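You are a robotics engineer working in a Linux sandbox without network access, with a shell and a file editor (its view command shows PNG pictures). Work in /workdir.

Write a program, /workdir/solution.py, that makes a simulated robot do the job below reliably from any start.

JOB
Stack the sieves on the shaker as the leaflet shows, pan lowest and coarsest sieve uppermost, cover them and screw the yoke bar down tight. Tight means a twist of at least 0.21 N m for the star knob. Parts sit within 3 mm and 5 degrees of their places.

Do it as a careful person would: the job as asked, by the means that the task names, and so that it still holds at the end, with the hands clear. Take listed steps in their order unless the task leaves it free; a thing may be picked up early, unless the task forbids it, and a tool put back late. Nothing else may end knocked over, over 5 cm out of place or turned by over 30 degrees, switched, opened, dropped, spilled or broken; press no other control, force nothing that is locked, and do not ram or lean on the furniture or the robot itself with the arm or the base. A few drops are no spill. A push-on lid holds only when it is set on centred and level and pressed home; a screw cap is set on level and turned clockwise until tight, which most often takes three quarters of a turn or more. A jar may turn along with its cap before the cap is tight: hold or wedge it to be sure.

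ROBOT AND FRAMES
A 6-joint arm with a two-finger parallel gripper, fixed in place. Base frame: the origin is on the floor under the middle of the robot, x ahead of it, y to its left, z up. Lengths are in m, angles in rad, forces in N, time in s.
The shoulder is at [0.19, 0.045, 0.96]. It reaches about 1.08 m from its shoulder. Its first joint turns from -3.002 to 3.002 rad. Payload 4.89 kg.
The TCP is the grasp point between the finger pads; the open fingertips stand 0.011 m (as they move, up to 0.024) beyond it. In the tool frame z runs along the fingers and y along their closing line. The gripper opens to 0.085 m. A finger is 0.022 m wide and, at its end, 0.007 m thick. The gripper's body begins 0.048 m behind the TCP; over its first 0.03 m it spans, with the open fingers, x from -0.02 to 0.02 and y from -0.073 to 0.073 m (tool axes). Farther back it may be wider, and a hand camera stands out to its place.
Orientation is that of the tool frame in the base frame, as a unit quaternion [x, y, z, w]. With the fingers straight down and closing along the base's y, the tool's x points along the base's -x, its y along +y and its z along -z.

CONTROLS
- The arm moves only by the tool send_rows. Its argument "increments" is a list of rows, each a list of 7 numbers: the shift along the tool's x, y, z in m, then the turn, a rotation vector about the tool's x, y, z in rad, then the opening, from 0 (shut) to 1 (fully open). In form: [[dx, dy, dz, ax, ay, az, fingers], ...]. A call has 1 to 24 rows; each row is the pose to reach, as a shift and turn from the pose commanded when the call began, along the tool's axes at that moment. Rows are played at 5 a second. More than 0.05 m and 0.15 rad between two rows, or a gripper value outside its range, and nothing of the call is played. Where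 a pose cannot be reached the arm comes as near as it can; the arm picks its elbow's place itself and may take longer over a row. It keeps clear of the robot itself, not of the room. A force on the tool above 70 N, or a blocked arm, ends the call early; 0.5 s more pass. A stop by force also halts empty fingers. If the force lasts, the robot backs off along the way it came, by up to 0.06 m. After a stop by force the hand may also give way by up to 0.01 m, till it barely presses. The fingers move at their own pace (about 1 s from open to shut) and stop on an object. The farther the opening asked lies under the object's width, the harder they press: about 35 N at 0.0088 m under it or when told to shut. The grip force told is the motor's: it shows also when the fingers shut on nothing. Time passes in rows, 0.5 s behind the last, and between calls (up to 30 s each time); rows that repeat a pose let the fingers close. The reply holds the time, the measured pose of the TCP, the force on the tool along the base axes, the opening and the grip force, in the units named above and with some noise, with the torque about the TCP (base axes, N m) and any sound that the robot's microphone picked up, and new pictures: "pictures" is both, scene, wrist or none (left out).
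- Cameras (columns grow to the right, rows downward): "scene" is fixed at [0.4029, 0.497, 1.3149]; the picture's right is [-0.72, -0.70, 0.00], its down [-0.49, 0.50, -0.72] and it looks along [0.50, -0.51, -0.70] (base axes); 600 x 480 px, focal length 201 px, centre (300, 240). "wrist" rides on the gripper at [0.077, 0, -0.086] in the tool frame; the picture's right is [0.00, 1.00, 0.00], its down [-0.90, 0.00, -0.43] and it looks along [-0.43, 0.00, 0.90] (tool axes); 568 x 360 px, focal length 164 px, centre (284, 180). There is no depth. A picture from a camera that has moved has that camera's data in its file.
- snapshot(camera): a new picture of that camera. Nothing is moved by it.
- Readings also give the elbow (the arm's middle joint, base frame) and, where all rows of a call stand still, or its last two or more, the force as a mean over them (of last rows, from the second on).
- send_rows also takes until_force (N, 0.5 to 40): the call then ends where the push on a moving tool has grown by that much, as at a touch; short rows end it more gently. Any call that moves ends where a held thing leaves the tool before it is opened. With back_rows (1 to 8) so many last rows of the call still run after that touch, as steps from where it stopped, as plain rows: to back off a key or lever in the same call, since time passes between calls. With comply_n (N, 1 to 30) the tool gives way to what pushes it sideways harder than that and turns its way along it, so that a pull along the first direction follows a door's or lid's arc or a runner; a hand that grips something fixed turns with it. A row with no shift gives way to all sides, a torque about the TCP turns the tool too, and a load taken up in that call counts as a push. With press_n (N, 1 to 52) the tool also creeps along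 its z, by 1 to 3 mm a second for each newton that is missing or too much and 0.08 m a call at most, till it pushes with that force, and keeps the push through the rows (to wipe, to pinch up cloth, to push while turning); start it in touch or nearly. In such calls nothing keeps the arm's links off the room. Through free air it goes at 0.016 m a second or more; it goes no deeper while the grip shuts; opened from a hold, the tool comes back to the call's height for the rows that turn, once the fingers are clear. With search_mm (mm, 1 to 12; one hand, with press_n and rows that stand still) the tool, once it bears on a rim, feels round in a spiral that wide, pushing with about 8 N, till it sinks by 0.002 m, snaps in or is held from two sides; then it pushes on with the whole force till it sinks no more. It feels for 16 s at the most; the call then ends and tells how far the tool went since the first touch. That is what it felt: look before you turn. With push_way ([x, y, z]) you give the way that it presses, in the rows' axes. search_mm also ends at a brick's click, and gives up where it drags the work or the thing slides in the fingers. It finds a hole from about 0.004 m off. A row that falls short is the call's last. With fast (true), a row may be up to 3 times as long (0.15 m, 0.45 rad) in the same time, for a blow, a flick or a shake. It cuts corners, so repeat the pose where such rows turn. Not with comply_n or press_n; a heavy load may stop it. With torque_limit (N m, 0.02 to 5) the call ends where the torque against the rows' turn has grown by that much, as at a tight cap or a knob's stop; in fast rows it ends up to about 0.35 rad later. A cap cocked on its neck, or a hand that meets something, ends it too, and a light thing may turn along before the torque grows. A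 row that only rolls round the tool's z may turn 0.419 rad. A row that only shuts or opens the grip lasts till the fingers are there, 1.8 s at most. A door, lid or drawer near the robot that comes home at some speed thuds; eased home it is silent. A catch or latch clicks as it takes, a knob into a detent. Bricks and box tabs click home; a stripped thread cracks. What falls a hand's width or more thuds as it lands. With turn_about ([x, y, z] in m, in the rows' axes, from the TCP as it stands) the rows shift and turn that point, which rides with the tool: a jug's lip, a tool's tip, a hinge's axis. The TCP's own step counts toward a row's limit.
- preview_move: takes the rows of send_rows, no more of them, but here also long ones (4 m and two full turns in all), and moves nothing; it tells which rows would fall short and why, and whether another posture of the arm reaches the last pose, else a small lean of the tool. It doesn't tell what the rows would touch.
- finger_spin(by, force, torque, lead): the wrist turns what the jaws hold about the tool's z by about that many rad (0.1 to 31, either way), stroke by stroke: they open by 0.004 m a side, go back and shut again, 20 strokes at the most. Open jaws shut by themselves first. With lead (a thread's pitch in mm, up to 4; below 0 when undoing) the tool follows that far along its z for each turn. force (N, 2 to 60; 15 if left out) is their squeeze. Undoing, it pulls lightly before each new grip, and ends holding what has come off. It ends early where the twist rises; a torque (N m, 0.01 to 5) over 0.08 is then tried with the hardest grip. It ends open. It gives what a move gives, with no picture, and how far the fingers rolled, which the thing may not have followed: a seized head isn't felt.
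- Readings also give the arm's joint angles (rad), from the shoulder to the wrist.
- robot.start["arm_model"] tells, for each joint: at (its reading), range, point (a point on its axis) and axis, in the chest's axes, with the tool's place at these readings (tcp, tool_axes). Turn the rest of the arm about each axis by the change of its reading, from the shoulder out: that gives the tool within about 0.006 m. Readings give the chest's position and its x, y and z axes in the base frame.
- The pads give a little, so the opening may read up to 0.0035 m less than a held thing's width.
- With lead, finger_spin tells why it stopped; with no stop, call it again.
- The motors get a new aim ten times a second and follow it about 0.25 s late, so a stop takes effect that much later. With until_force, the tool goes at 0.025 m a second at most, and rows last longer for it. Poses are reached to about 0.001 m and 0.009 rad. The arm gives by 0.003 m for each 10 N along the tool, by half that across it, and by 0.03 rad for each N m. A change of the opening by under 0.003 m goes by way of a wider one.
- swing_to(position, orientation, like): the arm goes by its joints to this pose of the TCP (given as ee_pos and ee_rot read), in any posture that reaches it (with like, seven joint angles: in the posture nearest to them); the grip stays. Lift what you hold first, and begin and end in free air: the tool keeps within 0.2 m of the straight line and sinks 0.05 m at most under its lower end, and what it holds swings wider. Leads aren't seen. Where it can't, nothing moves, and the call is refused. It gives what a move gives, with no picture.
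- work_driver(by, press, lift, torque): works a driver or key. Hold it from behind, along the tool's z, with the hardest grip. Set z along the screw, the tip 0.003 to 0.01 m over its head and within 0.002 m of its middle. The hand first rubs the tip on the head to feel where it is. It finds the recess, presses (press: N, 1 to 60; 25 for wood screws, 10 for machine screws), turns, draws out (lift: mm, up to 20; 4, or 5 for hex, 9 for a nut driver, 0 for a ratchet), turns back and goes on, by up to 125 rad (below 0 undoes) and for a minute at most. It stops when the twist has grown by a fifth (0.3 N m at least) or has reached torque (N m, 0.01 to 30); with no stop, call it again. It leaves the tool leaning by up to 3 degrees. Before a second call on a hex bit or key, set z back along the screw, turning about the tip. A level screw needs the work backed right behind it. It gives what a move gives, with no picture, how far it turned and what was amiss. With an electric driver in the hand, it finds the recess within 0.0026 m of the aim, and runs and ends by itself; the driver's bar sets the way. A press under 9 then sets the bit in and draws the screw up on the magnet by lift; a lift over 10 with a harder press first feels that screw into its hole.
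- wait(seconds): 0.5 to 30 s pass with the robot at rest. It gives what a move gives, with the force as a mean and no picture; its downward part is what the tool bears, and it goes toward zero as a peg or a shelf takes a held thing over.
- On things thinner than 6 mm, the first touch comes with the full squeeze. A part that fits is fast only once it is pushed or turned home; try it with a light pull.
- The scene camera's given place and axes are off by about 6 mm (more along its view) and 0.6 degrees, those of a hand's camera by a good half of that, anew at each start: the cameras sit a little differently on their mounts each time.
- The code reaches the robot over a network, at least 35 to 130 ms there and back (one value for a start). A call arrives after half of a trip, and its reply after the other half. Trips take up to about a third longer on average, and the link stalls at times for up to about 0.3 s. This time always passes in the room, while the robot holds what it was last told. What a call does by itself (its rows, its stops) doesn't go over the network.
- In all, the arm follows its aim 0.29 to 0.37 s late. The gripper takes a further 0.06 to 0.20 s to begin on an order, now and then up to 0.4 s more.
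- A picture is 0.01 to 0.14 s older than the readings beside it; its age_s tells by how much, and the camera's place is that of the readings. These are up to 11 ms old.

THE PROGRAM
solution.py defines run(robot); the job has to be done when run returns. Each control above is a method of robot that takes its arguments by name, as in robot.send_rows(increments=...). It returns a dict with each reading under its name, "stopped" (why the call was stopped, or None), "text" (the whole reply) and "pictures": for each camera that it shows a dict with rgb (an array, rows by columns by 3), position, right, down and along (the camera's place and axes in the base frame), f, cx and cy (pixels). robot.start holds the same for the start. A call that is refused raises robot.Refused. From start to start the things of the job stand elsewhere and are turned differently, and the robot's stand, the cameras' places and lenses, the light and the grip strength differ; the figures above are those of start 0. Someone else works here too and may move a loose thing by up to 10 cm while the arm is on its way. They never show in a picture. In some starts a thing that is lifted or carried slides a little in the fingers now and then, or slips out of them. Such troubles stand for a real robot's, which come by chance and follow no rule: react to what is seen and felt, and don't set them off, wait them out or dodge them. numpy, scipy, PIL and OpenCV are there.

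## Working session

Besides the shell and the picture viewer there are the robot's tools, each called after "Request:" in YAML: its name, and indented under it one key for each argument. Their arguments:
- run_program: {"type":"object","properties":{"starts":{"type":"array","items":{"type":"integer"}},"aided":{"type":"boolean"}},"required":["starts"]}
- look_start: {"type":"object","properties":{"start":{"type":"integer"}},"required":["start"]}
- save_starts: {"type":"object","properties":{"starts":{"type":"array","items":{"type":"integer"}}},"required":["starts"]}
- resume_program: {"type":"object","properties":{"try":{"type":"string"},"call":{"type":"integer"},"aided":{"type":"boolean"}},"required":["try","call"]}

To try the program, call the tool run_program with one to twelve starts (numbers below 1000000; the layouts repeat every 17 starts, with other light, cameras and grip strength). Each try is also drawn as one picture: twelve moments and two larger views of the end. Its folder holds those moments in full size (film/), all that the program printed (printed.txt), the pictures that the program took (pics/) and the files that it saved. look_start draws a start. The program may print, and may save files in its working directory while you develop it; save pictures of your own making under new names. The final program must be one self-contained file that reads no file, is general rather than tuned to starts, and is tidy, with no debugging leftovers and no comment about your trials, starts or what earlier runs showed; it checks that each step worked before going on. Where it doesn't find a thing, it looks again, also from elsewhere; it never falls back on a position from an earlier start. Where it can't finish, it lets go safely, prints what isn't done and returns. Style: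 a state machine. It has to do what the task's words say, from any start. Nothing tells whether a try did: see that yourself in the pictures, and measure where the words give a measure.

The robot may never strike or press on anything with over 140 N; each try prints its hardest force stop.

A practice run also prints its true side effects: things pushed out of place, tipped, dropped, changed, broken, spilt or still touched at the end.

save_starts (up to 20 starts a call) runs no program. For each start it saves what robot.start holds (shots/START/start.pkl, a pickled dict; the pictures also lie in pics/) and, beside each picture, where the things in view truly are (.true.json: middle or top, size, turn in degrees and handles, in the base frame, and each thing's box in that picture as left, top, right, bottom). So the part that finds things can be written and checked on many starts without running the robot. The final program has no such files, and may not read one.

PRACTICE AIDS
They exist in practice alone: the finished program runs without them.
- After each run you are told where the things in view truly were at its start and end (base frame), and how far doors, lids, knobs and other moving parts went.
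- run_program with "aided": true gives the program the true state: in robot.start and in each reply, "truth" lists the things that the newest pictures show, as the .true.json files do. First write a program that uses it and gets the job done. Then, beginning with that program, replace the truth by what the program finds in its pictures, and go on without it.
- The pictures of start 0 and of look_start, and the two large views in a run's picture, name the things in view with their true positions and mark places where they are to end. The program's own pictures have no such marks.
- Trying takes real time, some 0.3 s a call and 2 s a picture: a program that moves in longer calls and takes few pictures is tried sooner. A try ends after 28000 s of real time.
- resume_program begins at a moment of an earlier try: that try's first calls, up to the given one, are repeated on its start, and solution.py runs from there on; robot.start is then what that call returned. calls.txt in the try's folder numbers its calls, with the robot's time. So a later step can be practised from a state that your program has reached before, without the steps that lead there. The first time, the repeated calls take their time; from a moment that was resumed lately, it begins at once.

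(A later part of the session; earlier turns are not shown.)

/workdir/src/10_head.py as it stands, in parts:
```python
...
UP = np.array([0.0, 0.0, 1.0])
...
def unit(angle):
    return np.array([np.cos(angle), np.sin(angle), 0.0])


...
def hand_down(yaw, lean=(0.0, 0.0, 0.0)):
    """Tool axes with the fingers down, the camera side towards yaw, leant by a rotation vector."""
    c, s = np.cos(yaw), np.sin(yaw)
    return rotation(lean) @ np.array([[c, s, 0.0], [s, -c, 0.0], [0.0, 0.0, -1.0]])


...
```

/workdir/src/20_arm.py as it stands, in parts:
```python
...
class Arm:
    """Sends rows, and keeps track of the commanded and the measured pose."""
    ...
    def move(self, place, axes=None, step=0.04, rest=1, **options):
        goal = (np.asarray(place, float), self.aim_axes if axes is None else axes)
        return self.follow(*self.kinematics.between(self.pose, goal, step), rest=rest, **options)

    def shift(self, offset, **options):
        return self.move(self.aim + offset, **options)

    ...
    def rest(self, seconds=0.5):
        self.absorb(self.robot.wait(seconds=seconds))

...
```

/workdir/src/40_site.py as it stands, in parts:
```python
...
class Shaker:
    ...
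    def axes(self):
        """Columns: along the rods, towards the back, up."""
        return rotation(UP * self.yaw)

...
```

```bash
cd /workdir && cat src/70_job.py dev/hooks.py dev/build.sh dev/lib.py
```

```text
class State(Enum):
    SURVEY = auto()
    CHOOSE = auto()
    SEARCH = auto()
    APPROACH = auto()
    GRASP = auto()
    SET_DOWN = auto()
    CARRY = auto()
    SEAT = auto()
    SCREW = auto()
    INSPECT = auto()
    TIGHTEN = auto()
    FINISH = auto()


class Stuck(Exception):
    """The job cannot go on."""


@dataclass
class Step:
    """A part to be fitted: the height of its foot when seated, and how far it sinks after it could first touch."""
    name: str
    shape: Shape
    seat_z: float
    sink: float
    side: int = 0
    setbacks: int = 0


def leaflet_steps():
    steps = [Step(name, SIEVE, PLATE_Z + i * SIEVE_PITCH, SKIRT) for i, name in enumerate(SIEVE_NAMES)]
    steps.append(Step("cover", COVER, PLATE_Z + 5 * SIEVE_PITCH, SKIRT))
    yoke_z = steps[-1].seat_z + COVER.height
    steps.append(Step("yoke bar", YOKE, yoke_z, ROD_TOP - yoke_z))
    return steps + [Step("star knob", KNOB, ROD_TOP - 0.003, 0.003, side) for side in (1, -1)]


class Job:
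    MAX_SETBACKS = 12

    def __init__(self, robot):
        self.arm = Arm(robot)
        self.camera = Camera()
        self.steps = leaflet_steps()
        self.site = None
        self.part = None
        self.grip = None
        self.grip_seen = None
        self.seat_tool = None

    def run(self):
        handlers = {State.SURVEY: self.survey, State.CHOOSE: self.choose, State.SEARCH: self.search,
                    State.APPROACH: self.approach, State.GRASP: self.grasp, State.SET_DOWN: self.set_down,
                    State.CARRY: self.carry, State.SEAT: self.seat, State.SCREW: self.screw,
                    State.INSPECT: self.inspect, State.TIGHTEN: self.tighten, State.FINISH: self.finish}
        state = State.SURVEY
        while state is not None:
            state = handlers[state]()

    @property
    def step(self):
        return self.steps[0]

    def setback(self, trouble, state):
        """Note that the present step has gone wrong, and go on with the given state if it may be tried again."""
        print(f"{self.step.name}: {trouble}")
        self.step.setbacks += 1
        if self.step.setbacks > self.MAX_SETBACKS:
            raise Stuck(trouble)
        return state

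    # Looking and moving.

    def look(self):
        return View(self.arm.picture(), self.camera, self.arm.place, self.arm.axes, self.arm.opening)

    def travel(self, goal, ignore=()):
        """Go to a tool pose by a clear way, with whatever is held; False if there is none or the arm was stopped."""
        arm = self.arm
        arm.aim_at_measured()
        spheres = hand_spheres(arm.opening)
        if self.grip is not None:
            spheres = np.vstack([spheres, part_spheres(self.part.shape, self.grip)])
        way = self.site.route(arm.pose, goal, spheres, self.grip is not None, [self.part, *ignore])
        return way is not None and arm.follow(*way, rest=1)

    def look_from_above(self, place, yaw, pitch=0.0):
        """A view from over everything on the bench."""
        axes = hand_down(yaw) @ rotation([0.0, pitch, 0.0])
        self.arm.move(self.arm.kinematics.within_reach(place, axes), axes, rest=2)
        return self.look()

    def rise(self):
        arm = self.arm
        if arm.place[2] < TRAVEL_Z - 0.005:
            goal = arm.kinematics.within_reach(at_height(arm.place, TRAVEL_Z), arm.axes), arm.axes
            if not (self.site and self.travel(goal)):
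                arm.move(*goal)

    def look_along_bench(self, shaker, back=-0.10, turn=0.0):
        yaw = shaker.front + turn
        return [self.look_from_above(shaker.point(across, back, TRAVEL_Z) - 0.077 * unit(yaw), yaw)
                for across in (0.4, 0.2, -0.2, -0.4)]

    def look_round_shaker(self, shaker, turn=0.0):
        middle = self.arm.kinematics.middle_yaw(at_height(shaker.centre, TRAVEL_Z), hand_down(0.0)) + turn
        return [self.look_from_above(at_height(shaker.centre - 0.04 * unit(middle + yaw), TRAVEL_Z), middle + yaw, pitch)
                for yaw, pitch in np.radians([(150, 0), (90, -15), (30, 15), (-30, -20), (-90, 15), (-150, 0)])]

    def take_stock(self, views):
        """Replace the list of loose parts by those that the views show."""
        site = self.site
        mosaic = Mosaic(views, Grid(site.shaker.centre, 0.64, 0.002), site.solids())
        wanted = [step.shape for step in self.steps]
        covers = mosaic.find(COVER, wanted.count(COVER), 0.45)
        sieves = [sieve for sieve in mosaic.find(SIEVE, 8, 0.2)
                  if all(np.linalg.norm(sieve.place - cover.place) > 0.06 for cover in covers)]
        names = [step.name for step in self.steps if step.shape is SIEVE]
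        likeness = [sieve_likeness(views, sieve.pose)[len(SIEVE_NAMES) - len(names):] + sieve.score for sieve in sieves]
        site.loose = covers + mosaic.find(YOKE, wanted.count(YOKE), 0.55) + mosaic.find(KNOB, wanted.count(KNOB), 0.5)
        for i, j in zip(*linear_sum_assignment(np.reshape(likeness, (len(sieves), len(names))), maximize=True)):
            sieves[i].name = names[j]
            site.loose.append(sieves[i])

    def look_closely(self, view):
        """Find the present part again near where it was seen last."""
        part, shape = self.part, self.part.shape
        mosaic = Mosaic([view], Grid(part.place, 0.14 + shape.length / 2 + shape.radius, 0.0015), self.site.solids())
        others = [other for other in self.site.loose if other is not part]
        for found in sorted(mosaic.find(shape, 4, 0.15), key=lambda found: np.linalg.norm(found.place - part.place)):
            if any(np.linalg.norm(found.place - other.place) < 0.015 for other in others):
                continue
            fit_level([view], found)
            if found.score > 0.55:
                part.place, part.axes = found.pose
                return True
        return False

    def still_held(self):
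        return abs(self.arm.opening - self.part.shape.width) < 0.003

    def check_grip(self):
        """See how the part lies in the hand now; False if it cannot be made out."""
        view = self.look()
        tool = view.tool_place, view.tool_axes
        pose, quality = fit_in_hand(view, self.part.shape, compose(tool, self.grip_seen))
        seen = compose(inverse(tool), pose)
        before, after = (part_spheres(self.part.shape, grip)[:, :3] for grip in (self.grip_seen, seen))
        if quality > 0.45 and np.linalg.norm(after - before, axis=1).max() > 0.0012:
            self.grip = compose(compose(seen, inverse(self.grip_seen)), self.grip)
            self.grip_seen = seen
        return quality > 0.45

    def held_pose(self):
        return compose((self.arm.place, self.arm.axes), self.grip)

    def let_go(self):
        """Open the fingers and draw them up clear of the part."""
        self.grip = None
        self.arm.set_opening(self.part.shape.approach_width)
        self.arm.shift(UP * HOVER, rest=2)

    def lost(self):
        """After a part has left the hand: it is to be looked for where it fell."""
        self.part.place = at_height(self.held_pose()[0], BENCH_Z)
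        self.grip = None
        self.arm.rest(1.0)
        self.arm.shift(UP * 0.03)
        return self.setback("it slipped out of the fingers", State.APPROACH)

    # The states.

    def survey(self):
        """Find the shaker, calibrate the camera on the scene, and find the leaflet and the parts."""
        arm = self.arm
        for side, turn in ((0.0, 0.0), (0.3, 0.15), (-0.3, -0.15), (0.0, 0.25)):
            overview = self.look_from_above(arm.kinematics.base + [0.46, side, 0.0] + at_height([0, 0], 1.2 - arm.kinematics.base[2]), np.pi + side)
            shaker = spot_shaker(overview, arm.kinematics.base)
            if shaker is None:
                continue
            views = [overview, *self.look_along_bench(shaker, turn=turn), *self.look_round_shaker(shaker, turn)]
            self.camera.grey = bench_grey(views, shaker)
            for view in views:
                view.refresh()
            matches = match_features(views)
            shaker, quality = calibrate(views, matches, shaker)
            leaflet = find_leaflet(matches, shaker) if matches else None
            if quality > 0.35 and leaflet:
                self.site = Site(arm.kinematics, shaker, leaflet)
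                self.take_stock(views)
                return State.CHOOSE
        raise Stuck("the shaker and its leaflet were not found")

    def choose(self):
        """Pick out the part for the next step."""
        if not self.steps:
            return State.TIGHTEN
        parts = [part for part in self.site.loose if part.shape is self.step.shape and part.name in ("", self.step.name)]
        if not parts:
            return self.setback("not seen", State.SEARCH)
        self.part = max(parts, key=lambda part: self.site.shaker.axes[:, 0] @ part.place * self.step.side)
        return State.APPROACH

    def search(self):
        """Look over the bench anew, each time from other places."""
        self.part = None
        self.rise()
        self.arm.set_opening(FULL_OPENING)
        shaker, count = self.site.shaker, self.step.setbacks
        views = self.look_along_bench(shaker, (-0.12, 0.02, -0.2)[count % 3], (0.5, -0.5)[count % 2])
        self.take_stock(views + self.look_round_shaker(shaker)[::2])
        return State.CHOOSE

    def approach(self):
        """Hover over the part and look at it, until it is found where the hand expects it."""
        part = self.part
        for _ in range(4):
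            grasp, expected = self.site.grasp_pose(part), part.place
            if grasp is None:
                return self.setback("there is no room to take hold of it", State.SEARCH)
            self.arm.fingers = part.shape.approach_width / FULL_OPENING
            if not self.travel(raised(grasp, HOVER)):
                return self.setback("the way to it is blocked", State.SEARCH)
            self.arm.rest()
            if not self.look_closely(self.look()):
                return self.setback("it is not where it was", State.SEARCH)
            if np.linalg.norm(part.place - expected) < 0.012:
                return State.GRASP
        return self.setback("it is not seen at one place", State.SEARCH)

    def grasp(self):
        """Take hold of the part, see how it lies in the hand, and lift it."""
        arm, part, shape = self.arm, self.part, self.part.shape
        grasp = self.site.grasp_pose(part, near=arm.axes)
        if grasp is None or not arm.move(*raised(grasp, 0.03)) or not arm.settle(*raised(grasp, 0.03), tolerance=0.001, tries=2):
            return self.setback("the hand cannot get over it", State.SEARCH)
        if arm.feel(UP * (grasp[0][2] - arm.place[2]), 6.0, 0.004) or not arm.settle(*grasp, tolerance=0.0006, tries=3):
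            arm.shift(UP * HOVER)
            return self.setback("the fingers met something", State.APPROACH)
        arm.set_opening(0.0)
        view = self.look()
        fit_level([view], part, 0.004)
        if not self.still_held() or part.score < 0.4:
            self.let_go()
            return self.setback("the fingers did not get hold of it", State.APPROACH)
        if shape is SIEVE:
            likeness = sieve_likeness([view], part.pose)
            if likeness.max() > 0.4 and SIEVE_NAMES[np.argmax(likeness)] != part.name:
                self.let_go()
                return self.setback("this is another sieve", State.SEARCH)
        tool = inverse((arm.place, arm.axes))
        self.grip = compose(tool, part.pose)
        self.grip_seen = compose(tool, fit_in_hand(view, shape, part.pose, far=False)[0])
        if not arm.move(arm.kinematics.within_reach(arm.aim + UP * CARRY_HEIGHT, arm.aim_axes), step=0.02) and not self.still_held():
            return self.lost()
        return State.CARRY

    def set_down(self):
        """Put the part on the bench, to take it again with a better grip."""
        arm, part = self.arm, self.part
        spot = self.site.free_spot(part, self.grip)
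        if spot is None:
            raise Stuck("there is no free place on the bench")
        tool = compose(spot, inverse(self.grip))
        arrived = self.travel(raised(tool, CARRY_HEIGHT))
        if arrived:
            arm.feel(-UP * (CARRY_HEIGHT + 0.01), 4.0, 0.003)
        if not self.still_held():
            return self.lost()
        if not arrived:
            return self.setback("the way to the bench is blocked", State.SET_DOWN)
        part.place, part.axes = at_height(self.held_pose()[0], BENCH_Z), spot[1]
        self.let_go()
        return State.APPROACH

    def seat_place(self):
        """Where the foot of the present part is to go."""
        step, shaker = self.step, self.site.shaker
        if step.shape is KNOB:
            return shaker.rod(step.side, step.seat_z)
        middle = at_height(shaker.centre, step.seat_z)
        if step.shape is YOKE or not self.site.fitted:
            return middle
        below = at_height(self.site.fitted[-1].place, step.seat_z)
        return below + np.clip(middle - below, -0.0002, 0.0002)

    def plan_seat(self, near=None):
        """The tool pose that seats the part as it lies in the hand; None if it lies too badly."""
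        shape, axis = self.part.shape, self.grip[1][:, 2]
        if abs(axis[0]) > np.sin(MOST_PIVOT) or abs(axis[1]) > 0.04 or self.grip[0][2] > shape.grip[2] + MOST_SLIDE:
            return None
        yaws = (0.0, np.pi) if shape.length else np.radians(np.arange(0, 360, 5))
        poses = [compose((self.seat_place(), rotation(UP * (self.site.shaker.yaw + yaw))), inverse(self.grip))
                 for yaw in yaws]
        costs = [turning_cost(axes, near) for _, axes in poses]
        return self.site.best_pose(poses, costs, shape.approach_width, HOVER, self.site.fitted[-1:] if shape is not KNOB else self.site.fitted[:7])

    def carry(self):
        """Bring the part over its place."""
        self.seat_tool = self.plan_seat()
        if self.seat_tool is None:
            return State.SET_DOWN
        arrived = self.travel(raised(self.seat_tool, self.step.sink + 0.012))
        if not self.still_held():
            return self.lost()
        return State.SEAT if arrived else self.setback("the way to the shaker is blocked", State.SET_DOWN)

    def seat(self):
        """Lower the part on to its place; where it lands on an edge, lift it and try close by."""
        arm, step = self.arm, self.step
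        for nudge in NUDGES:
            if not self.still_held():
                return self.lost()
            tool = self.plan_seat(arm.axes) if self.check_grip() else None
            if tool is None:
                arm.shift(UP * 0.01)
                return self.setback("it has slid too far in the fingers", State.SET_DOWN)
            tool = tool[0] + np.r_[nudge, 0.0], tool[1]
            for height in (0.006, 0.003):
                arm.move(arm.aim + tool[0] + UP * (step.sink + height) - arm.place, tool[1] @ arm.axes.T @ arm.aim_axes)
            arm.settle(*raised(tool, step.sink + 0.003), self.grip[0])
            touched = arm.feel(-UP * (step.sink + 0.008), 3.0, 0.001 if step.sink < 0.02 else 0.0015)
            if not self.still_held():
                return self.lost()
            self.check_grip()
            if touched and self.held_pose()[0][2] - step.seat_z < min(0.5 * step.sink, 0.003):
                if step.shape is KNOB:
                    return State.SCREW
                self.let_go()
                return State.INSPECT
            print(f"{step.name}: not in, {self.held_pose()[0][2] - step.seat_z:.4f} {touched}")
            arm.shift(UP * (tool[0][2] + step.sink + 0.008 - arm.place[2]))
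        return self.setback("it does not go into its place", State.SET_DOWN)

    def screw(self):
        """Start the knob on its thread, prove that it has taken, and run it down."""
        arm = self.arm
        self.grip = None
        for _ in range(4):
            arm.spin(by=20.0, force=15.0, torque=0.3, lead=1.25)
            if arm.stopped:
                break
        self.let_go()
        return State.INSPECT

    def inspect(self):
        """See that the part sits where it belongs."""
        part, step = self.part, self.step
        z = step.seat_z if step.shape is not KNOB else BENCH_Z + 0.226
        part.place = at_height(self.seat_place(), z)
        part.axes = self.site.shaker.axes
        fit_level([self.look()], part, 0.003)
        self.site.loose.remove(part)
        self.site.fitted.append(part)
        self.steps.pop(0)
        return State.CHOOSE

    def tighten(self):
        return State.FINISH

    def finish(self):
        self.part = None
        self.rise()
        return None


def run(robot):
    Job(robot).run()


# ---------------- dev only: recording ----------------
import pickle as _pickle, time as _time, traceback as _tb, builtins as _b
TAG = ['']; REC = [None]; JOB = [None]
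def _f(x):
    if isinstance(x, np.ndarray): return '[' + ' '.join(f'{v:.4f}' for v in x.ravel()) + ']'
    if isinstance(x, float): return f'{x:.3f}'
    return str(x)
def note(*a):
    r = REC[0]; r.note.write(f"{r.n:4d} t={r.last.get('clock', 0):6.1f} " + ' '.join(map(_f, a)) + '\n'); r.note.flush()
def print(*a):
    note('PRINT', *a); _b.print(*a)
class Recorder:
    def __init__(s, robot):
        s.r = robot; s.start = robot.start; s.Refused = robot.Refused; s.log = []; s.n = 0; REC[0] = s
        s.last = robot.start; s.note = open('dev_log.txt', 'w'); s.now = []
        s.keep('start', {}, robot.start)
    def keep(s, name, kw, r):
        if 'ee_pos' in r: s.last = r
        if r.get('pictures'): s.now = r.get('truth') or []
        j = JOB[0]; state = None
        if j is not None and r.get('pictures'):
            state = dict(mount=j.camera.mount.copy(), grey=j.camera.grey, grip=j.grip, step=j.steps[0].name if j.steps else '', part=j.part and j.part.pose,
                         shaker=j.site and (j.site.shaker.centre, j.site.shaker.yaw), leaflet=j.site and (j.site.leaflet.foot, j.site.leaflet.yaw, j.site.leaflet.half_width))
        s.log.append(dict(n=s.n, call=name, tag=TAG[0], state=state, kw={k: v for k, v in kw.items() if k != 'increments'}, rows=len(kw.get('increments', [])), reply={k: v for k, v in r.items() if k != 'truth' or r.get('pictures')}, last={k: v for k, v in s.last.items() if k not in ('pictures', 'truth')}))
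        if name not in ('start', 'snapshot') and (r.get('stopped') or r.get('sound') or name == 'finger_spin'):
            note('   ', name, {k: v for k, v in kw.items() if k != 'increments'}, 'stopped:', (r.get("stopped") or "")[:60], "sound:", r.get('sound'), np.array(r['ee_pos']), r['opening'], r['force'], r['moment'], r['text'][:400].replace('\n', ' | ') if name == 'finger_spin' else '')
    def __getattr__(s, name):
        def f(**kw):
            r = getattr(s.r, name)(**kw); s.n += 1; s.keep(name, kw, r); return r
        return f
    def save(s):
        _pickle.dump(s.log, open('dev_log.pkl', 'wb')); s.note.close()
def _truth(place):
    T = [t for t in REC[0].now if t['name'] != 'leaflet']
    if not T: return ''
    t = min(T, key=lambda t: np.linalg.norm(np.array(t['centre']) - place - [0, 0, t['size'][2] / 2]))
    return f"truth {t['name']} d=" + _f(place - [t['centre'][0], t['centre'][1], t['centre'][2] - t['size'][2] / 2]) + f" tilt {t['tilt']}"
def _wrap_state(name):
    f = getattr(Job, name)
    def g(self):
        TAG[0] = name; t0 = _time.process_time(); note('==', name, self.steps[0].name if self.steps else '')
        r = f(self)
        if _time.process_time() - t0 > 2: note('    cpu', _time.process_time() - t0)
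        if name in ('survey', 'search'): note('   ', [(p.name, np.round(p.place[:2], 3).tolist(), round(float(p.score), 2)) for p in self.site.loose], self.site.shaker.centre, self.camera.mount)
        return r
    setattr(Job, name, g)
for _s in State: _wrap_state(_s.name.lower())
_fit_pose = fit_pose
def fit_pose(views, shape, pose, freedoms, pivot=None):
    p, q = _fit_pose(views, shape, pose, freedoms, pivot); A = views[0].tool_axes
    note('    fit', len(freedoms), 'q', float(q), p[0], 'moved(tool)', (p[0] - pose[0]) @ A, 'rot', np.degrees(rotation_vector(p[1] @ pose[1].T) @ A).round(1).tolist(), _truth(p[0]))
    return p, q
_settle = Arm.settle
def _settle2(self, place, axes, point=np.zeros(3), **k):
    n = REC[0].n; r = _settle(self, place, axes, point, **k)
    note('    settle', REC[0].n - n, place + axes @ point - self.place - self.axes @ point, float(np.linalg.norm(rotation_vector(axes @ self.axes.T)))); return r
Arm.settle = _settle2
_init = Job.__init__
def _init2(self, robot):
    _init(self, robot); JOB[0] = self
Job.__init__ = _init2
_run = run
def run(robot):
    rec = Recorder(robot)
    try: _run(rec)
    except Exception: note(_tb.format_exc()); _b.print(_tb.format_exc()[-600:])
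    finally: note('END'); rec.save()
#!/bin/bash
# build.sh [final | extra dev files]
cd /workdir
if [ "$1" = final ]; then cat src/*.py > solution.py; else cat src/*.py dev/hooks.py "$@" > solution.py; fi
python3 -c "import ast;ast.parse(open('solution.py').read())" && python3 -c "exec(open('solution.py').read())" && wc -l solution.py
import sys,glob,pickle,os,time
import numpy as np
np.set_printoptions(precision=4,suppress=True,linewidth=170)
exec(compile(''.join(open(f).read() for f in sorted(glob.glob('/workdir/src/*.py'))),'src','exec'),globals())
def load(run,camera=None):
    L=pickle.load(open(f'/workdir/{run}/dev_log.pkl','rb')); camera=camera or Camera(); V=[]
    for e in L[1:]:
        p=(e['reply'].get('pictures') or {}).get('wrist')
        if p is None: continue
        l=e['last']; v=View(p,camera,np.array(l['ee_pos']),Rotation.from_quat(l['ee_rot']).as_matrix(),l['opening'])
        v.truth=e['reply'].get('truth') or []; v.tag=e['tag']; v.n=e['n']; V.append(v)
    return L,V
def alltruth(V):
    T={}
    for v in V:
        for t in v.truth: T[(t['name'],round(t['centre'][0],2),round(t['centre'][1],2))]=t
    return list(T.values())
def tile(ims,cols,path='/workdir/viz/a.png'):
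    H=max(i.shape[0] for i in ims);W=max(i.shape[1] for i in ims)
    ims=[cv2.copyMakeBorder(np.ascontiguousarray(i),0,H-i.shape[0],0,W-i.shape[1],0) for i in ims]
    while len(ims)%cols: ims.append(ims[0]*0)
    cv2.imwrite(path,np.vstack([np.hstack(ims[i:i+cols]) for i in range(0,len(ims),cols)])[...,::-1])
SURVEYS=['runs/010_start16']+sorted(r[9:] for r in glob.glob('/workdir/runs/011_*'))
def loadcal(run):
    c=pickle.load(open('/workdir/dev/cal.pkl','rb'))[run]
    cam=Camera(); cam.mount=c[0]; L,V=load(run,cam)
    cam.grey=bench_grey(V,Shaker(*c[1:3])); [v.refresh() for v in V]
    return L,V,Shaker(*c[1:3]),Leaflet(*c[3:6])
def u8(x,s=130): return np.clip(x*s,0,255).astype(np.uint8)
import json
def oldview(f,opening,cam=None):
    p=json.load(open(f'/workdir/runs/{f[:3]}_start1/pics/{f[4:]}_wrist.json')); p['rgb']=cv2.imread(f'/workdir/runs/{f[:3]}_start1/pics/{f[4:]}_wrist.png')[:,:,::-1].copy()
    cam=Camera(); cam.mount=np.array([0.0008,0.0006,-0.0015,0.0059,0.005,0.0017]); cam.grey=np.array([140.,140,142])
    C=np.stack([p['right'],p['down'],p['along']],1); Ct=np.array([[0,1,0],[-.903,0,-.43],[-.43,0,.903]]).T
    A=Rotation.from_matrix(C@Ct.T).as_matrix()
    return View(p,cam,np.array(p['position'])-A@CAMERA_PLACE,A,opening)
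def kind(n): return {'sieve cover':COVER,'yoke bar':YOKE,'star knob':KNOB,'leaflet':None}.get(n,SIEVE)
def loadrun(run):
    L=pickle.load(open(f'/workdir/{run}/dev_log.pkl','rb')); cam=Camera(); V=[]
    last=[e for e in L if e.get('state')][-1]['state']; cam.mount=last['mount']; cam.grey=last['grey']
    for e in L[1:]:
        p=(e['reply'].get('pictures') or {}).get('wrist')
        if p is None: continue
        l=e['last']; v=View(p,cam,np.array(l['ee_pos']),Rotation.from_quat(l['ee_rot']).as_matrix(),l['opening'])
        v.truth=e['reply'].get('truth') or []; v.tag=e['tag']; v.n=e['n']; v.state=e['state']; V.append(v)
    return L,V,last['shaker'] and Shaker(*last['shaker']),last['leaflet'] and Leaflet(*last['leaflet'])
def target(v):
    T=[t for t in v.truth if kind(t['name'])]
    if not T: return None
    t=min(T,key=lambda t:np.linalg.norm(v.tool_place+v.tool_axes[:,2]*.025-t['centre'])+(0 if t['name'].split()[-1][-3:] in v.state['step'] and (kind(t['name']) is not SIEVE or t['name'].split()[0] in v.state['step'] or 'pan' in t['name']) else 1))
    foot=np.array([*t['centre'][:2],0.]); h=kind(t['name']).height
    foot[2]=(t['centre'][2]-h/2+sum(t['foot_top_z'])-h)/3
    if abs(foot[2]-.74)<.001: foot[2]=.74
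    return t,foot
def overlay(v,shape,pose,s=5,half=70,col=(255,0,255)):
    c=v.project(pose[0]+pose[1][:,2]*shape.height/2).round().astype(int); x0,y0=np.clip(c-half,0,[568-2*half,360-2*half])
    a=cv2.resize(v.raw[y0:y0+2*half,x0:x0+2*half],None,fx=s,fy=s,interpolation=cv2.INTER_CUBIC)
    for q in v.project(pose[0]+shape.outline.seen_from(v,pose).points@pose[1].T): cv2.circle(a,tuple(((q-[x0,y0]+.5)*s).astype(int)),1,col,-1)
    cv2.putText(a,f'{v.n} {v.tag}',(4,14),0,.5,(255,0,0),1); return a
```

```bash
cd /workdir && ls runs runs/012_start1 && head -c 9000 runs/012_start1/dev_log.txt
```

```text
runs:
002_start1
003_start1
004_start1
005_start1
006_start1
007_start1
008_start1
009_start0
009_start10
009_start11
009_start12
009_start2
009_start3
009_start4
009_start5
009_start6
009_start7
009_start8
009_start9
010_start16
011_start0
011_start10
011_start11
011_start13
011_start14
011_start15
011_start18
011_start2
011_start4
011_start5
011_start7
011_start9
012_start1

runs/012_start1:
calls.txt
dev_log.pkl
dev_log.txt
film
film.png
pics
printed.txt
solution.py
   0 t=   0.0 == survey pan
  22 t=  41.3     cpu 20.203
  22 t=  41.3     [('', [0.426, 0.205], 0.66), ('', [0.744, 0.045], 0.99), ('', [0.378, 0.525], 0.69), ('', [0.346, 0.357], 0.69), ('pan', [0.85, -0.129], 0.65), ('grit sieve', [0.308, 0.261], 0.48), ('gravel sieve', [0.58, 0.021], 0.48), ('dust sieve', [0.472, 0.331], 0.43), ('sand sieve', [0.942, 0.037], 0.4)] [0.6344 0.2108 0.0000] [0.0016 0.0008 -0.0018 0.0060 0.0038 -0.0012]
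  22 t=  41.3 == choose pan
  22 t=  41.3 == approach pan
  25 t=  64.5     fit 2 q 0.805 [0.8494 -0.1292 0.7400] moved(tool) [-0.0009 -0.0012 0.0000] rot [0.0, 0.0, 0.0] truth catch pan d=[-0.0006 0.0008 -0.0005] tilt 0
  25 t=  64.5 == grasp pan
  27 t=  67.0     settle 1 [-0.0002 -0.0008 0.0003] 0.005
  30 t=  71.6     settle 2 [0.0001 0.0000 0.0005] 0.005
  32 t=  73.5     fit 2 q 0.696 [0.8488 -0.1276 0.7400] moved(tool) [0.0011 0.0013 -0.0000] rot [0.0, 0.0, 0.0] truth catch pan d=[-0.0012 0.0004 -0.0005] tilt 0
  32 t=  73.5     fit 4 q 0.742 [0.8484 -0.1269 0.7407] moved(tool) [0.0006 0.0005 -0.0007] rot [-0.0, 0.6, 0.0] truth catch pan d=[-0.0016 0.0011 0.0002] tilt 0
  33 t=  75.7 == carry pan
  35 t=  85.0 == seat pan
  36 t=  85.0     fit 4 q 0.667 [0.6333 0.2119 0.8165] moved(tool) [0.0000 0.0002 -0.0000] rot [0.0, -0.4, 0.0] truth catch pan d=[0.0003 0.0019 0.0010] tilt 0
  43 t=  93.1     settle 5 [-0.0000 0.0003 -0.0002] 0.003
  44 t=  95.6     send_rows {'until_force': 3.0} stopped: stopped in row 10: the force on the tool changed by as much as was asked; the commanded pose now lies on the row's line, as far along as the tool got sound: None [0.6669 0.2323 0.8360] 0.005 [-0.7, 0.2, -0.9] [0.0, -0.1, -0.04] 
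  45 t=  95.6     fit 4 q 0.659 [0.6348 0.2132 0.8001] moved(tool) [0.0011 0.0008 -0.0019] rot [-0.0, -0.2, -0.0] truth catch pan d=[-0.0002 0.0032 0.0026] tilt 0
  45 t=  95.6 PRINT pan: not in, 0.0054 True
  47 t=  97.1     fit 4 q 0.585 [0.6345 0.2124 0.8114] moved(tool) [-0.0001 0.0000 0.0006] rot [0.0, 0.5, -0.0] truth catch pan d=[0.0005 0.0034 0.0019] tilt 0
  54 t= 105.1     settle 5 [0.0003 0.0003 -0.0002] 0.005
  55 t= 106.9     send_rows {'until_force': 3.0} stopped: stopped in row 6: the force on the tool changed by as much as was asked; the commanded pose now lies on the row's line, as far along as the tool got sound: None [0.6666 0.2311 0.8380] 0.005 [0.1, 1.4, 0.1] [0.07, -0.03, -0.05] 
  56 t= 106.9     fit 4 q 0.661 [0.6349 0.2125 0.8022] moved(tool) [-0.0002 0.0007 -0.0001] rot [0.0, 0.3, 0.0] truth catch pan d=[0.0009 0.0035 0.0027] tilt 0
  56 t= 106.9 PRINT pan: not in, 0.0074 True
  58 t= 108.5     fit 4 q 0.576 [0.6342 0.2108 0.8111] moved(tool) [-0.0001 0.0000 0.0009] rot [0.0, 0.3, 0.0] truth catch pan d=[0.0002 0.0028 0.0016] tilt 0
  65 t= 116.5     settle 5 [0.0000 0.0009 0.0002] 0.005
  66 t= 117.8     send_rows {'until_force': 3.0} stopped: stopped in row 4: the force on the tool changed by as much as was asked; the commanded pose now lies on the row's line, as far along as the tool got sound: None [0.6674 0.2294 0.8400] 0.005 [0.2, 0.8, 0.0] [0.01, -0.06, 0.01] 
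  67 t= 117.8     fit 4 q 0.577 [0.6359 0.2097 0.8038] moved(tool) [-0.0006 0.0002 0.0003] rot [-0.0, -0.1, -0.0] truth catch pan d=[-0.0001 0.0027 0.0023] tilt 0
  67 t= 117.8 PRINT pan: not in, 0.0094 True
  69 t= 119.3     fit 4 q 0.661 [0.6357 0.2093 0.8100] moved(tool) [-0.0008 -0.0001 0.0011] rot [0.0, -0.5, -0.0] truth catch pan d=[-0.0003 0.0023 0.0015] tilt 0
  73 t= 124.0     settle 2 [0.0001 -0.0001 -0.0000] 0.003
  74 t= 126.6     send_rows {'until_force': 3.0} stopped: stopped in row 10: the force on the tool changed by as much as was asked; the commanded pose now lies on the row's line, as far along as the tool got sound: None [0.6664 0.2324 0.8366] 0.005 [1.4, 1.4, 0.3] [0.04, -0.09, -0.02] 
  75 t= 126.6     fit 4 q 0.658 [0.6344 0.2135 0.8009] moved(tool) [0.0007 0.0004 -0.0012] rot [-0.0, 0.7, 0.0] truth catch pan d=[0.0004 0.0035 0.0024] tilt 0
  75 t= 126.6 PRINT pan: not in, 0.0061 True
  77 t= 128.1     fit 4 q 0.637 [0.6324 0.2125 0.8093] moved(tool) [-0.0003 -0.0004 0.0009] rot [0.0, -0.3, 0.0] truth catch pan d=[-0.0006 0.0025 0.0018] tilt 0
  84 t= 136.1     settle 5 [0.0002 0.0005 0.0004] 0.009
  85 t= 138.0     send_rows {'until_force': 3.0} stopped: stopped in row 7: the force on the tool changed by as much as was asked; the commanded pose now lies on the row's line, as far along as the tool got sound: None [0.6672 0.2315 0.8375] 0.005 [0.7, -0.4, -1.7] [0.04, -0.04, -0.01] 
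  86 t= 138.0     fit 4 q 0.672 [0.6355 0.2120 0.8009] moved(tool) [-0.0007 -0.0002 0.0007] rot [0.0, -0.8, 0.0] truth catch pan d=[0.0005 0.0030 0.0014] tilt 0
  86 t= 138.0 PRINT pan: not in, 0.0062 True
  88 t= 139.6     fit 4 q 0.655 [0.6352 0.2119 0.8113] moved(tool) [0.0007 0.0001 -0.0005] rot [-0.0, 1.0, 0.0] truth catch pan d=[0.0002 0.0029 0.0028] tilt 0
  95 t= 147.6     settle 5 [0.0001 0.0002 -0.0002] 0.009
  96 t= 149.3     send_rows {'until_force': 3.0} stopped: stopped in row 6: the force on the tool changed by as much as was asked; the commanded pose now lies on the row's line, as far along as the tool got sound: None [0.6663 0.2296 0.8400] 0.005 [-0.3, -0.6, -0.9] [0.02, -0.03, -0.02] 
  97 t= 149.3     fit 4 q 0.618 [0.6348 0.2098 0.8035] moved(tool) [-0.0004 -0.0001 0.0003] rot [0.0, -0.6, -0.0] truth catch pan d=[0.0008 0.0028 0.0020] tilt 1
  97 t= 149.3 PRINT pan: not in, 0.0092 True
  99 t= 150.8     fit 4 q 0.581 [0.6341 0.2086 0.8092] moved(tool) [-0.0010 -0.0005 0.0010] rot [0.0, -1.3, -0.0] truth catch pan d=[0.0001 0.0016 0.0017] tilt 1
 106 t= 159.1     settle 5 [-0.0005 0.0009 0.0006] 0.013
 107 t= 161.7     send_rows {'until_force': 3.0} stopped: stopped in row 10: the force on the tool changed by as much as was asked; the commanded pose now lies on the row's line, as far along as the tool got sound: None [0.6671 0.2322 0.8344] 0.005 [-0.5, 0.3, -1.1] [0.07, -0.08, 0.01] 
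 108 t= 161.7     fit 4 q 0.648 [0.6350 0.2127 0.7980] moved(tool) [0.0003 0.0002 -0.0006] rot [-0.0, 0.1, 0.0] truth catch pan d=[0.0000 0.0027 0.0015] tilt 0
 110 t= 165.3     cpu 6.054
 110 t= 165.3 == inspect pan
 111 t= 165.3     fit 2 q 0.762 [0.6352 0.2108 0.7940] moved(tool) [-0.0004 0.0006 -0.0000] rot [0.0, 0.0, 0.0] truth catch pan d=[0.0002 0.0008 0.0005] tilt 0
 111 t= 165.3 == choose dust sieve
 111 t= 165.3 == approach dust sieve
 115 t= 174.5     fit 2 q 0.738 [0.4714 0.3320 0.7400] moved(tool) [-0.0002 -0.0005 0.0000] rot [0.0, 0.0, 0.0] truth dust sieve d=[-0.0016 -0.0000 -0.0005] tilt 0
 115 t= 174.5 == grasp dust sieve
 117 t= 177.1     settle 1 [-0.0003 0.0003 0.0006] 0.006
 121 t= 182.8     settle 3 [-0.0005 0.0002 0.0005] 0.004
 123 t= 184.7     fit 2 q 0.591 [0.4703 0.3332 0.7400] moved(tool) [0.0003 0.0016 -0.0000] rot [0.0, 0.0, 0.0] truth dust sieve d=[-0.0017 0.0002 -0.0005] tilt 0
 123 t= 184.7     fit 4 q 0.598 [0.4697 0.3336 0.7409] moved(tool) [0.0003 0.0006 -0.0009] rot [0.0, 0.1, -0.0] truth dust sieve d=[-0.0023 0.0006 0.0004] tilt 0
 124 t= 186.9 == carry dust sieve
 126 t= 196.1 == seat dust sieve
 127 t= 196.1     fit 4 q 0.585 [0.6358 0.2124 0.8434] moved(tool) [0.0012 0.0004 -0.0023] rot [-0.0, 1.3, -0.0] truth dust sieve d=[-0.0002 0.0044 0.0029] tilt 0
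 134 t= 204.2     settle 5 [0.0005 -0.0002 -0.0002] 0.007
 135 t= 206.1     send_rows {'until_force': 3.0} stopped: stopped in row 7: the force on the tool changed by as much as was asked; the commanded pose now lies on the row's line, as far along as the tool got sound: None [0.6656 0.2315 0.8633] 0.005 [-0.3, 0.5, -0.8] [0.01, -0.05, -0.05] 
 136 t= 206.1     fit 4 q 0.607 [0.6348 0.2114 0.8276] moved(tool) [-0.0004 -0.0001 0.0001] rot [-0.0, -0.5, 0.0] truth dust sieve d=[0.0008 0.0034 0.0031] tilt 1
 136 t= 206.1 PRINT dust sieve: not in, 0.0079 True
 138 t= 207.6     fit 4 q 0.585 [0.6348 0.2120 0.8358] moved(tool) [0.0002 0.0004 -0.0001] rot [-0.0, 0.2, -0.0] truth dust sieve d=[0.0008 0.0040 0.0033] tilt 1
 141 t= 211.4     settle 1 [0.0000 0.0001 -0.0000] 0.005
 142 t= 213.4     send_rows {'until_force': 3.0} stopped: stopped in row 7: the force on the tool changed by as much as was asked; the commanded pose now lies on the row's line, as far along as the tool got sound: None [0.6659 0.2317 0.8629] 0.005 [1.4, 2.6, -0.3] [0.05, -0.04, -0.03] 
 143 t= 213.4     fit 4 q 0.556 [0.6349 0.2110 0.8272] moved(tool) [-0.0004 -0.0004 0.0003] rot [-0.0, -0.5, -0.0] truth dust sieve d=[0.0009 0.0030 0.0027] tilt 2
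 143 t= 213.4 PRINT dust sieve: not in, 0.0076 True
 145 t= 215.0     fit 4 q 0.634 [0.6352 0.2100 0.8357] moved(tool) [-0.0000 0.0001 0.0001] rot [-0.0, -0.0, -0.0] truth dust sieve d=[0.0002 0.0040 0.0032] tilt 2
 152 t= 223.1     settle 5 [-0.0011 0.0004 -0.0001] 0.006
 153 t= 225.2     send_rows {'until_force': 3.0} stopped: stopped in row 8: the force on the tool changed by as much as was asked; the commanded pose now lies on the row's line, as far along as the tool got sound: None [0.6670 0
```

```bash
cd /workdir && cat dev/t_geom.py dev/planar.py; tail -c 5000 runs/012_start1/dev_log.txt
```

```text
exec(open('/workdir/dev/lib.py').read())
runs=sys.argv[1:]
# contours: (shape, name, r, z, near-only, x offset)
C=[[SIEVE,'out',.0415,.033,0,0],[SIEVE,'in',.0385,.033,0,0],[SIEVE,'band',.0415,.0185,1,0],[SIEVE,'low',.0415,.011,1,0],[SIEVE,'mesh',.0345,.010,2,0],
   [COVER,'disc',.042,.009,0,0],[COVER,'base',.016,.009,1,0],[KNOB,'out',.0066,.018,0,0],[KNOB,'in',.004,.018,0,0],[YOKE,'h1',.0047,.016,0,.062],[YOKE,'h2',.0047,.016,0,-.062]]
freez={('band'),('low'),('mesh'),('disc'),('base')}
D=[];M0=[]
for ri,run in enumerate(runs):
    L,V,sh,lf=loadrun(run); M0.append(V[0].camera.mount.copy()); cnt={}
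    for v in V:
        if v.tag in('survey','search'): continue
        r=target(v)
        if r is None: continue
        t,foot=r; key=(t['name'],v.tag); cnt[key]=cnt.get(key,0)+1
        if t['tilt']>0 or cnt[key]>4 or np.linalg.norm(foot-v.tool_place)>.14: continue
        D.append((ri,v,kind(t['name']),foot,np.radians(t['yaw'])))
G=np.array([[c[2],c[3]] for c in C]); M=np.array(M0); O=np.zeros((len(D),4))
def pts(k,g,foot,yaw,o,n):
    return foot+o[:3]+n*g[k,0]+UP*g[k,1]+unit(yaw+o[3]*10)*C[k][5]
n0=circle(1,0,60)[1]
for span in (3,2,1.5,1.2):
    T=[]
    for i,(ri,v,s,foot,yaw) in enumerate(D):
        v.camera.mount=M[ri]; v.refresh()
        for k,c in enumerate(C):
            if c[0] is not s: continue
            P=pts(k,G,foot,yaw,O[i],n0); sight=v.place-P; f=np.sum(sight*n0,1)/np.linalg.norm(sight,axis=1)
            keep=f>-9 if c[4]==0 else f>.25 if c[4]==1 else np.linalg.norm((P+sight*((foot[2]+.033-P[:,2])/sight[:,2])[:,None]-foot)[:,:2],axis=1)<.035
            px,nn,st=trace(v,P,np.cross(UP,n0),n0,v.soft,'any edge',min(span,1.5) if s is not COVER else span); g=keep&(st>.03)
            if g.any(): T.append((i,k,n0[g],px[g],nn[g]))
    nm=M.size; ng=G.size
    def unpack(x): return x[:nm].reshape(M.shape),x[nm:nm+ng].reshape(G.shape),x[nm+ng:].reshape(O.shape)
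    def one(tr,m,g,o):
        i,k,n,px,nn=tr; ri,v,s,foot,yaw=D[i]
        return np.sum((v.project(pts(k,g,foot,yaw,o[i],n),m[ri])-px)*nn,1)
    G0=np.array([[c[2],c[3]] for c in C]); gs=np.array([[.001,.001 if c[1] in freez else .0002] for c in C])
    osig=np.array([[.0003,.0003,.00003 if d[3][2]==.74 else .0003,.0005] for d in D])
    for it in range(4):
        x=np.r_[M.ravel(),G.ravel(),O.ravel()]; H=np.zeros((len(x),len(x))); b=np.zeros(len(x))
        for tr in T:
            i,k=tr[:2]; idx=np.r_[D[i][0]*6+np.arange(6),nm+2*k+np.arange(2),nm+ng+4*i+np.arange(4)]; r=one(tr,M,G,O); J=[]
            for j in idx: y=x.copy(); y[j]+=1e-6; J.append((one(tr,*unpack(y))-r)/1e-6)
            J=np.array(J).T; w=1/(1+(r/.3)**2)/.6**2; H[np.ix_(idx,idx)]+=J.T@(J*w[:,None]); b[idx]-=J.T@(w*r)
        sig=np.r_[np.tile([.002]*3+[.002]*3,len(M)),gs.ravel(),osig.ravel()]; x0=np.r_[np.ravel(M0),G0.ravel(),0*O.ravel()]
        H+=np.diag(1/sig**2); b-=(x-x0)/sig**2; M,G,O=unpack(x+np.linalg.solve(H,b))
sd=np.sqrt(np.diag(np.linalg.inv(H)))
for ri,run in enumerate(runs): print(run,'survey',(M0[ri]*1e3).round(2),'truth-survey',((M[ri]-M0[ri])*1e3).round(2),'sd',(sd[ri*6:ri*6+6]*1e3).round(2))
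for k,c in enumerate(C):
    r=np.concatenate([one(t,M,G,O) for t in T if t[1]==k]); print(c[1],(G[k]*1e3).round(2),(sd[nm+2*k:nm+2*k+2]*1e3).round(2),len(r),np.median(abs(r)).round(2),(abs(r)<.6).mean().round(2))
for i,(ri,v,s,foot,yaw) in enumerate(D):
    if v.tag in ('grasp','seat') and len(runs)==1: print(v.n,v.tag,v.state['step'],((foot+O[i,:3]-v.tool_place)@v.tool_axes*1e3).round(1),'belief',v.state['grip'] and (v.state['grip'][0]*1e3).round(1),v.opening)
pickle.dump({r:m for r,m in zip(runs,M)},open('/workdir/dev/truemount.pkl','wb'))
def sheet_frame(leaflet, d):
    axes = rotation(UP * (leaflet.yaw + d[0])) @ rotation([np.pi / 2 - LEAFLET_LEAN + d[1], 0.0, 0.0])
    return leaflet.foot + axes[:, 2] * d[2], axes
def planar(views, leaflet, iters=3, verbose=False, win=21, cell=0.001):
    camera = views[0].camera; d = np.zeros(3)
    us, vs = np.arange(-0.2, 0.2, cell), np.arange(0.005, 0.30, cell)
    flat = np.stack(np.broadcast_arrays(us[None], vs[:, None], 0.0), -1)
    for it in range(iters):
        o, A = sheet_frame(leaflet, d); P = o + flat @ A.T
        ims, masks, ws = [], [], []
        for v in views:
            px = v.project(P); g = cv2.remap(brightness(v.rgb), px.astype(np.float32), None, cv2.INTER_CUBIC)
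            s = v.place - P; dist = np.linalg.norm(s, axis=-1); c = s @ A[:, 2] / dist
            m = v.sees(px) & (c > 0.35)
            g = g - cv2.GaussianBlur(g, (0, 0), 0.006 / cell); g = g / (np.sqrt(cv2.GaussianBlur(g * g, (0, 0), 0.01 / cell)) + 0.03)
            ims.append(g); masks.append(cv2.erode(m.astype(np.uint8), np.ones((win, win), np.uint8)) > 0); ws.append(m * c / dist ** 2)
        ims, masks, ws = np.array(ims), np.array(masks), np.array(ws)
        mean = (ims * ws).sum(0) / (ws.sum(0) + 1e-6)
        b = lambda g: np.clip(128 + 45 * g, 0, 255).astype(np.uint8)
        F = cv2.goodFeaturesToTrack(b(mean), 400, 0.03, 0.008 / cell, mask=(masks.sum(0) >= 3).astype(np.uint8), blockSize=9)
        obs = []
        for v, im, m in zip(views, ims, masks):
            Q, ok, err = cv2.calcOpticalFlowPyrLK(b(mean), b(im), F, None, winSize=(win, win), maxLevel=1 if it == 0 else 0, criteria=(3, 30, 0.003))
            g = (ok[:, 0] > 0) & m[F[:, 0, 1].astype(int), F[:, 0, 0].astype(int)] & (err[:, 0] < 22)
            q = Q[g, 0]; obs.append((np.flatnonzero(g), v.project(o + np.c_[us[0] + q[:, 0] * cell, vs[0] + q[:, 1] * cell, 0 * q[:, 0]] @ A.T)))
        W = [np.ones(len(i)) for i, _ in obs]
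        def res(x):
            o, A = sheet_frame(leaflet, x[6:]); S = np.zeros((len(F), 3)); N = np.zeros(len(F)) + 1e-9
            for v, (i, px), w in zip(views, obs, W):
                p = v.pose(x[:6])[0]; r = v.rays(px, x[:6]); t = ((o - p) @ A[:, 2]) / (r @ A[:, 2]); k = w / t ** 2
                S[i] += (p + r * t[:, None]) * k[:, None]; N[i] += k
            X = S / N[:, None]
            return [v.project(X[i], x[:6]) - px for v, (i, px) in zip(views, obs)]
        x = np.r_[camera.mount, d]
        for k in range(2):
            sol = least_squares(lambda x: np.concatenate([(r * np.sqrt(w)[:, None]).ravel() for r, w in zip(res(x), W)]), x, x_scale=0.001, loss='soft_l1', f_scale=.2); x = sol.x
            W = [1 / (1 + (np.linalg.norm(r, axis=1) / 0.25) ** 2) ** 2 for r in res(x)]
        camera.mount, d = x[:6], x[6:]
        for v in views: v.refresh()
        R = res(x); r = np.abs(np.concatenate(R))
        if verbose: print(it, len(r), np.median(r).round(3), (x * 1e3).round(2), 'sd', (np.sqrt(np.diag(np.linalg.inv(sol.jac.T @ sol.jac))) * np.median(r) * 1.5e3).round(2)[:6])
    if verbose: print([(len(r), r.mean(0).round(2).tolist()) for r in R if len(r)])
    return b(mean)
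d=[0.0045 0.0010 -0.0058] tilt 0
 359 t= 535.5     settle 5 [-0.0000 0.0007 -0.0002] 0.006
 360 t= 538.0     send_rows {'until_force': 3.0} stopped: stopped in row 9: the force on the tool changed by as much as was asked; the commanded pose now lies on the row's line, as far along as the tool got sound: None [0.6795 0.1669 0.9999] 0.032 [0.5, -0.4, -0.8] [-0.01, -0.05, 0.01] 
 361 t= 538.0     fit 4 q 0.900 [0.6824 0.1674 0.9678] moved(tool) [0.0009 0.0003 -0.0006] rot [-0.0, 0.5, 0.0] truth star knob d=[0.0034 0.0004 -0.0062] tilt 0
 361 t= 538.0 == screw star knob
 362 t= 604.4     finger_spin {'by': 20.0, 'force': 15.0, 'torque': 0.3, 'lead': 1.25} stopped: None sound: None [0.6792 0.1671 0.9957] 0.048 [0.6, 0.0, -0.7] [0.03, 0.0, -0.02] clock: 604.4 | ee_pos: [0.6792, 0.1671, 0.9957] | ee_rot: [0.955, 0.297, -0.006, -0.004] | force: [0.6, 0.0, -0.7] | mean force: [-0.02, -0.07, -0.02] | moment: [0.03, 0.0, -0.02] | opening: 0.0478 | grasp_force: 0.0 | joint angles: [0.051, 0.375, 0.0, 1.496, 1.857, 1.564, 2.59] | elbow: [0.2138, 0.0151, 1.3562] | chest position: [0.0001, 0.0003, 0.9601] | chest axes: [[1.0, 0.0, 0.0], [0.0, 1.0, 0.0], [0.0, 0.0, 1.0]]
 363 t= 668.5     finger_spin {'by': 20.0, 'force': 15.0, 'torque': 0.3, 'lead': 1.25} stopped: None sound: None [0.6789 0.1671 0.9924] 0.047 [1.1, 0.2, 0.2] [-0.02, -0.03, -0.04] clock: 668.5 | ee_pos: [0.6789, 0.1671, 0.9924] | ee_rot: [0.955, 0.298, -0.003, -0.002] | force: [1.1, 0.2, 0.2] | mean force: [-0.05, 0.19, 0.18] | moment: [-0.02, -0.03, -0.04] | opening: 0.0469 | grasp_force: 0.2 | joint angles: [0.052, 0.374, 0.0, 1.508, 1.876, 1.569, 2.588] | elbow: [0.2133, 0.0154, 1.3572] | chest position: [0.0001, 0.0003, 0.9601] | chest axes: [[1.0, 0.0, 0.0], [0.0, 1.0, 0.0], [0.0, 0.0, 1.0]
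 364 t= 703.8     finger_spin {'by': 20.0, 'force': 15.0, 'torque': 0.3, 'lead': 1.25} stopped: the twist at the wrist rose to the torque asked for sound: None [0.6786 0.1670 0.9920] 0.047 [0.7, -0.2, -0.5] [-0.03, -0.01, -0.01] clock: 703.8 | ee_pos: [0.6786, 0.167, 0.992] | ee_rot: [0.106, 0.994, 0.001, -0.007] | force: [0.7, -0.2, -0.5] | mean force: [-0.02, 0.03, 0.13] | moment: [-0.03, -0.01, -0.01] | opening: 0.0469 | grasp_force: 0.0 | joint angles: [0.051, 0.377, 0.0, 1.506, 1.869, 1.566, 0.264] | elbow: [0.2162, 0.0164, 1.3524] | chest position: [0.0001, 0.0003, 0.9601] | chest axes: [[1.0, 0.0, 0.0], [0.0, 1.0, 0.0], [0.0, 0.0, 1.0]]
 366 t= 706.8 == inspect star knob
 367 t= 706.8     fit 2 q 0.933 [0.6786 0.1671 0.9660] moved(tool) [-0.0002 0.0002 -0.0000] rot [0.0, 0.0, 0.0] truth star knob d=[-0.0004 0.0001 0.0000] tilt 0
 367 t= 706.8 == choose star knob
 367 t= 706.8 == approach star knob
 371 t= 716.7     fit 2 q 0.950 [0.3794 0.5249 0.7400] moved(tool) [0.0003 0.0005 -0.0000] rot [0.0, 0.0, 0.0] truth star knob d=[-0.0006 -0.0001 0.0000] tilt 0
 371 t= 716.7 == grasp star knob
 373 t= 719.1     settle 1 [0.0007 -0.0002 0.0016] 0.004
 376 t= 723.8     settle 2 [0.0000 -0.0004 0.0002] 0.004
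 378 t= 725.7     fit 2 q 0.717 [0.3786 0.5254 0.7400] moved(tool) [0.0001 0.0009 0.0000] rot [0.0, 0.0, 0.0] truth star knob d=[-0.0004 0.0004 0.0000] tilt 0
 378 t= 725.7     fit 4 q 1.000 [0.3809 0.5281 0.7351] moved(tool) [-0.0035 -0.0000 0.0049] rot [0.0, 1.1, -0.0] truth star knob d=[0.0019 0.0031 -0.0049] tilt 0
 379 t= 727.9 == carry star knob
 381 t= 735.0 == seat star knob
 382 t= 735.0     fit 4 q 0.917 [0.5953 0.2554 0.9860] moved(tool) [-0.0013 -0.0003 0.0013] rot [0.0, -1.1, -0.0] truth star knob d=[0.0043 0.0004 -0.0060] tilt 0
 386 t= 739.6     settle 2 [-0.0001 -0.0002 -0.0001] 0.004
 387 t= 741.8     send_rows {'until_force': 3.0} stopped: stopped in row 8: the force on the tool changed by as much as was asked; the commanded pose now lies on the row's line, as far along as the tool got sound: None [0.5896 0.2543 1.0045] 0.031 [-0.3, 0.6, 0.2] [0.0, 0.02, -0.04] 
 388 t= 741.8     fit 4 q 0.933 [0.5929 0.2553 0.9715] moved(tool) [0.0004 0.0000 -0.0001] rot [-0.0, 0.2, -0.0] truth star knob d=[0.0029 0.0013 -0.0065] tilt 1
 388 t= 741.8 == screw star knob
 389 t= 763.9     finger_spin {'by': 20.0, 'force': 15.0, 'torque': 0.3, 'lead': 1.25} stopped: the grip shut on nothing sound: None [0.5884 0.2534 1.0021] 0.000 [0.2, -0.6, 0.0] [0.04, 0.02, -0.02] clock: 763.9 | ee_pos: [0.5884, 0.2534, 1.0021] | ee_rot: [-0.344, 0.939, 0.0, -0.007] | force: [0.2, -0.6, 0.0] | mean force: [0.14, -0.03, 0.21] | moment: [0.04, 0.02, -0.02] | opening: 0.0002 | grasp_force: 18.5 | joint angles: [0.216, 0.244, 0.0, 1.656, 1.887, 1.571, -0.483] | elbow: [0.1581, 0.0297, 1.3697] | chest position: [0.0001, 0.0003, 0.9601] | chest axes: [[1.0, 0.0, 0.0], [0.0, 1.0, 0.0], [0.0, 0.0, 1.0]]
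 391 t= 767.4 == inspect star knob
 392 t= 767.4     fit 2 q 0.550 [0.5872 0.2529 0.9660] moved(tool) [0.0037 0.0009 0.0001] rot [0.0, 0.0, 0.0] truth yoke bar d=[-0.0468 0.0429 0.0160] tilt 0
 392 t= 767.4 == choose 
 392 t= 767.4 == tighten 
 392 t= 767.4 == finish 
 392 t= 767.4 END
```

View /workdir/start0/pics/000_scene.png

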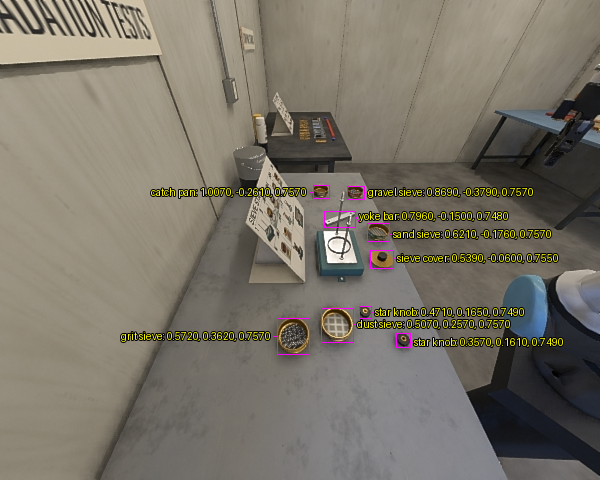

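```bash
cd /workdir && cat > dev/x_small.py <<'EOF'
def run(robot):
    arm = Arm(robot); out = []
    A = hand_down(np.radians(215)); P = np.array([0.62, -0.15, 1.02])
    arm.move(P, A, rest=2)
    def rec(tag):
        out.append((tag, arm.aim.copy(), arm.aim_axes.copy(), arm.place.copy(), arm.axes.copy(), np.array(arm.reading['joint angles']), arm.reading['clock']))
    rec('start')
    for i in range(3): arm.rest(0.5); rec('rest')
    for k in range(3):
        for sgn in (1, -1, -1, 1):
            for i in range(8):
                arm.shift(np.eye(3)[k] * 0.0003 * sgn); rec('xyz'[k])
    for i in range(3):
        arm.shift(UP * 0.02); rec('up'); arm.shift(-UP * 0.02, step=0.002); rec('downslow'); arm.rest(1.0); rec('rest')
    for i in range(8):
        d = unit(i * np.pi / 4) * 0.01
        arm.shift(d); rec('out'); arm.shift(-d); rec('back'); arm.shift(UP * 0.006); arm.shift(-UP * 0.006, step=0.001); rec('updown')
    _pickle.dump(out, open('small.pkl', 'wb'))
EOF
dev/build.sh dev/x_small.py
```

```text
1516 solution.py
```

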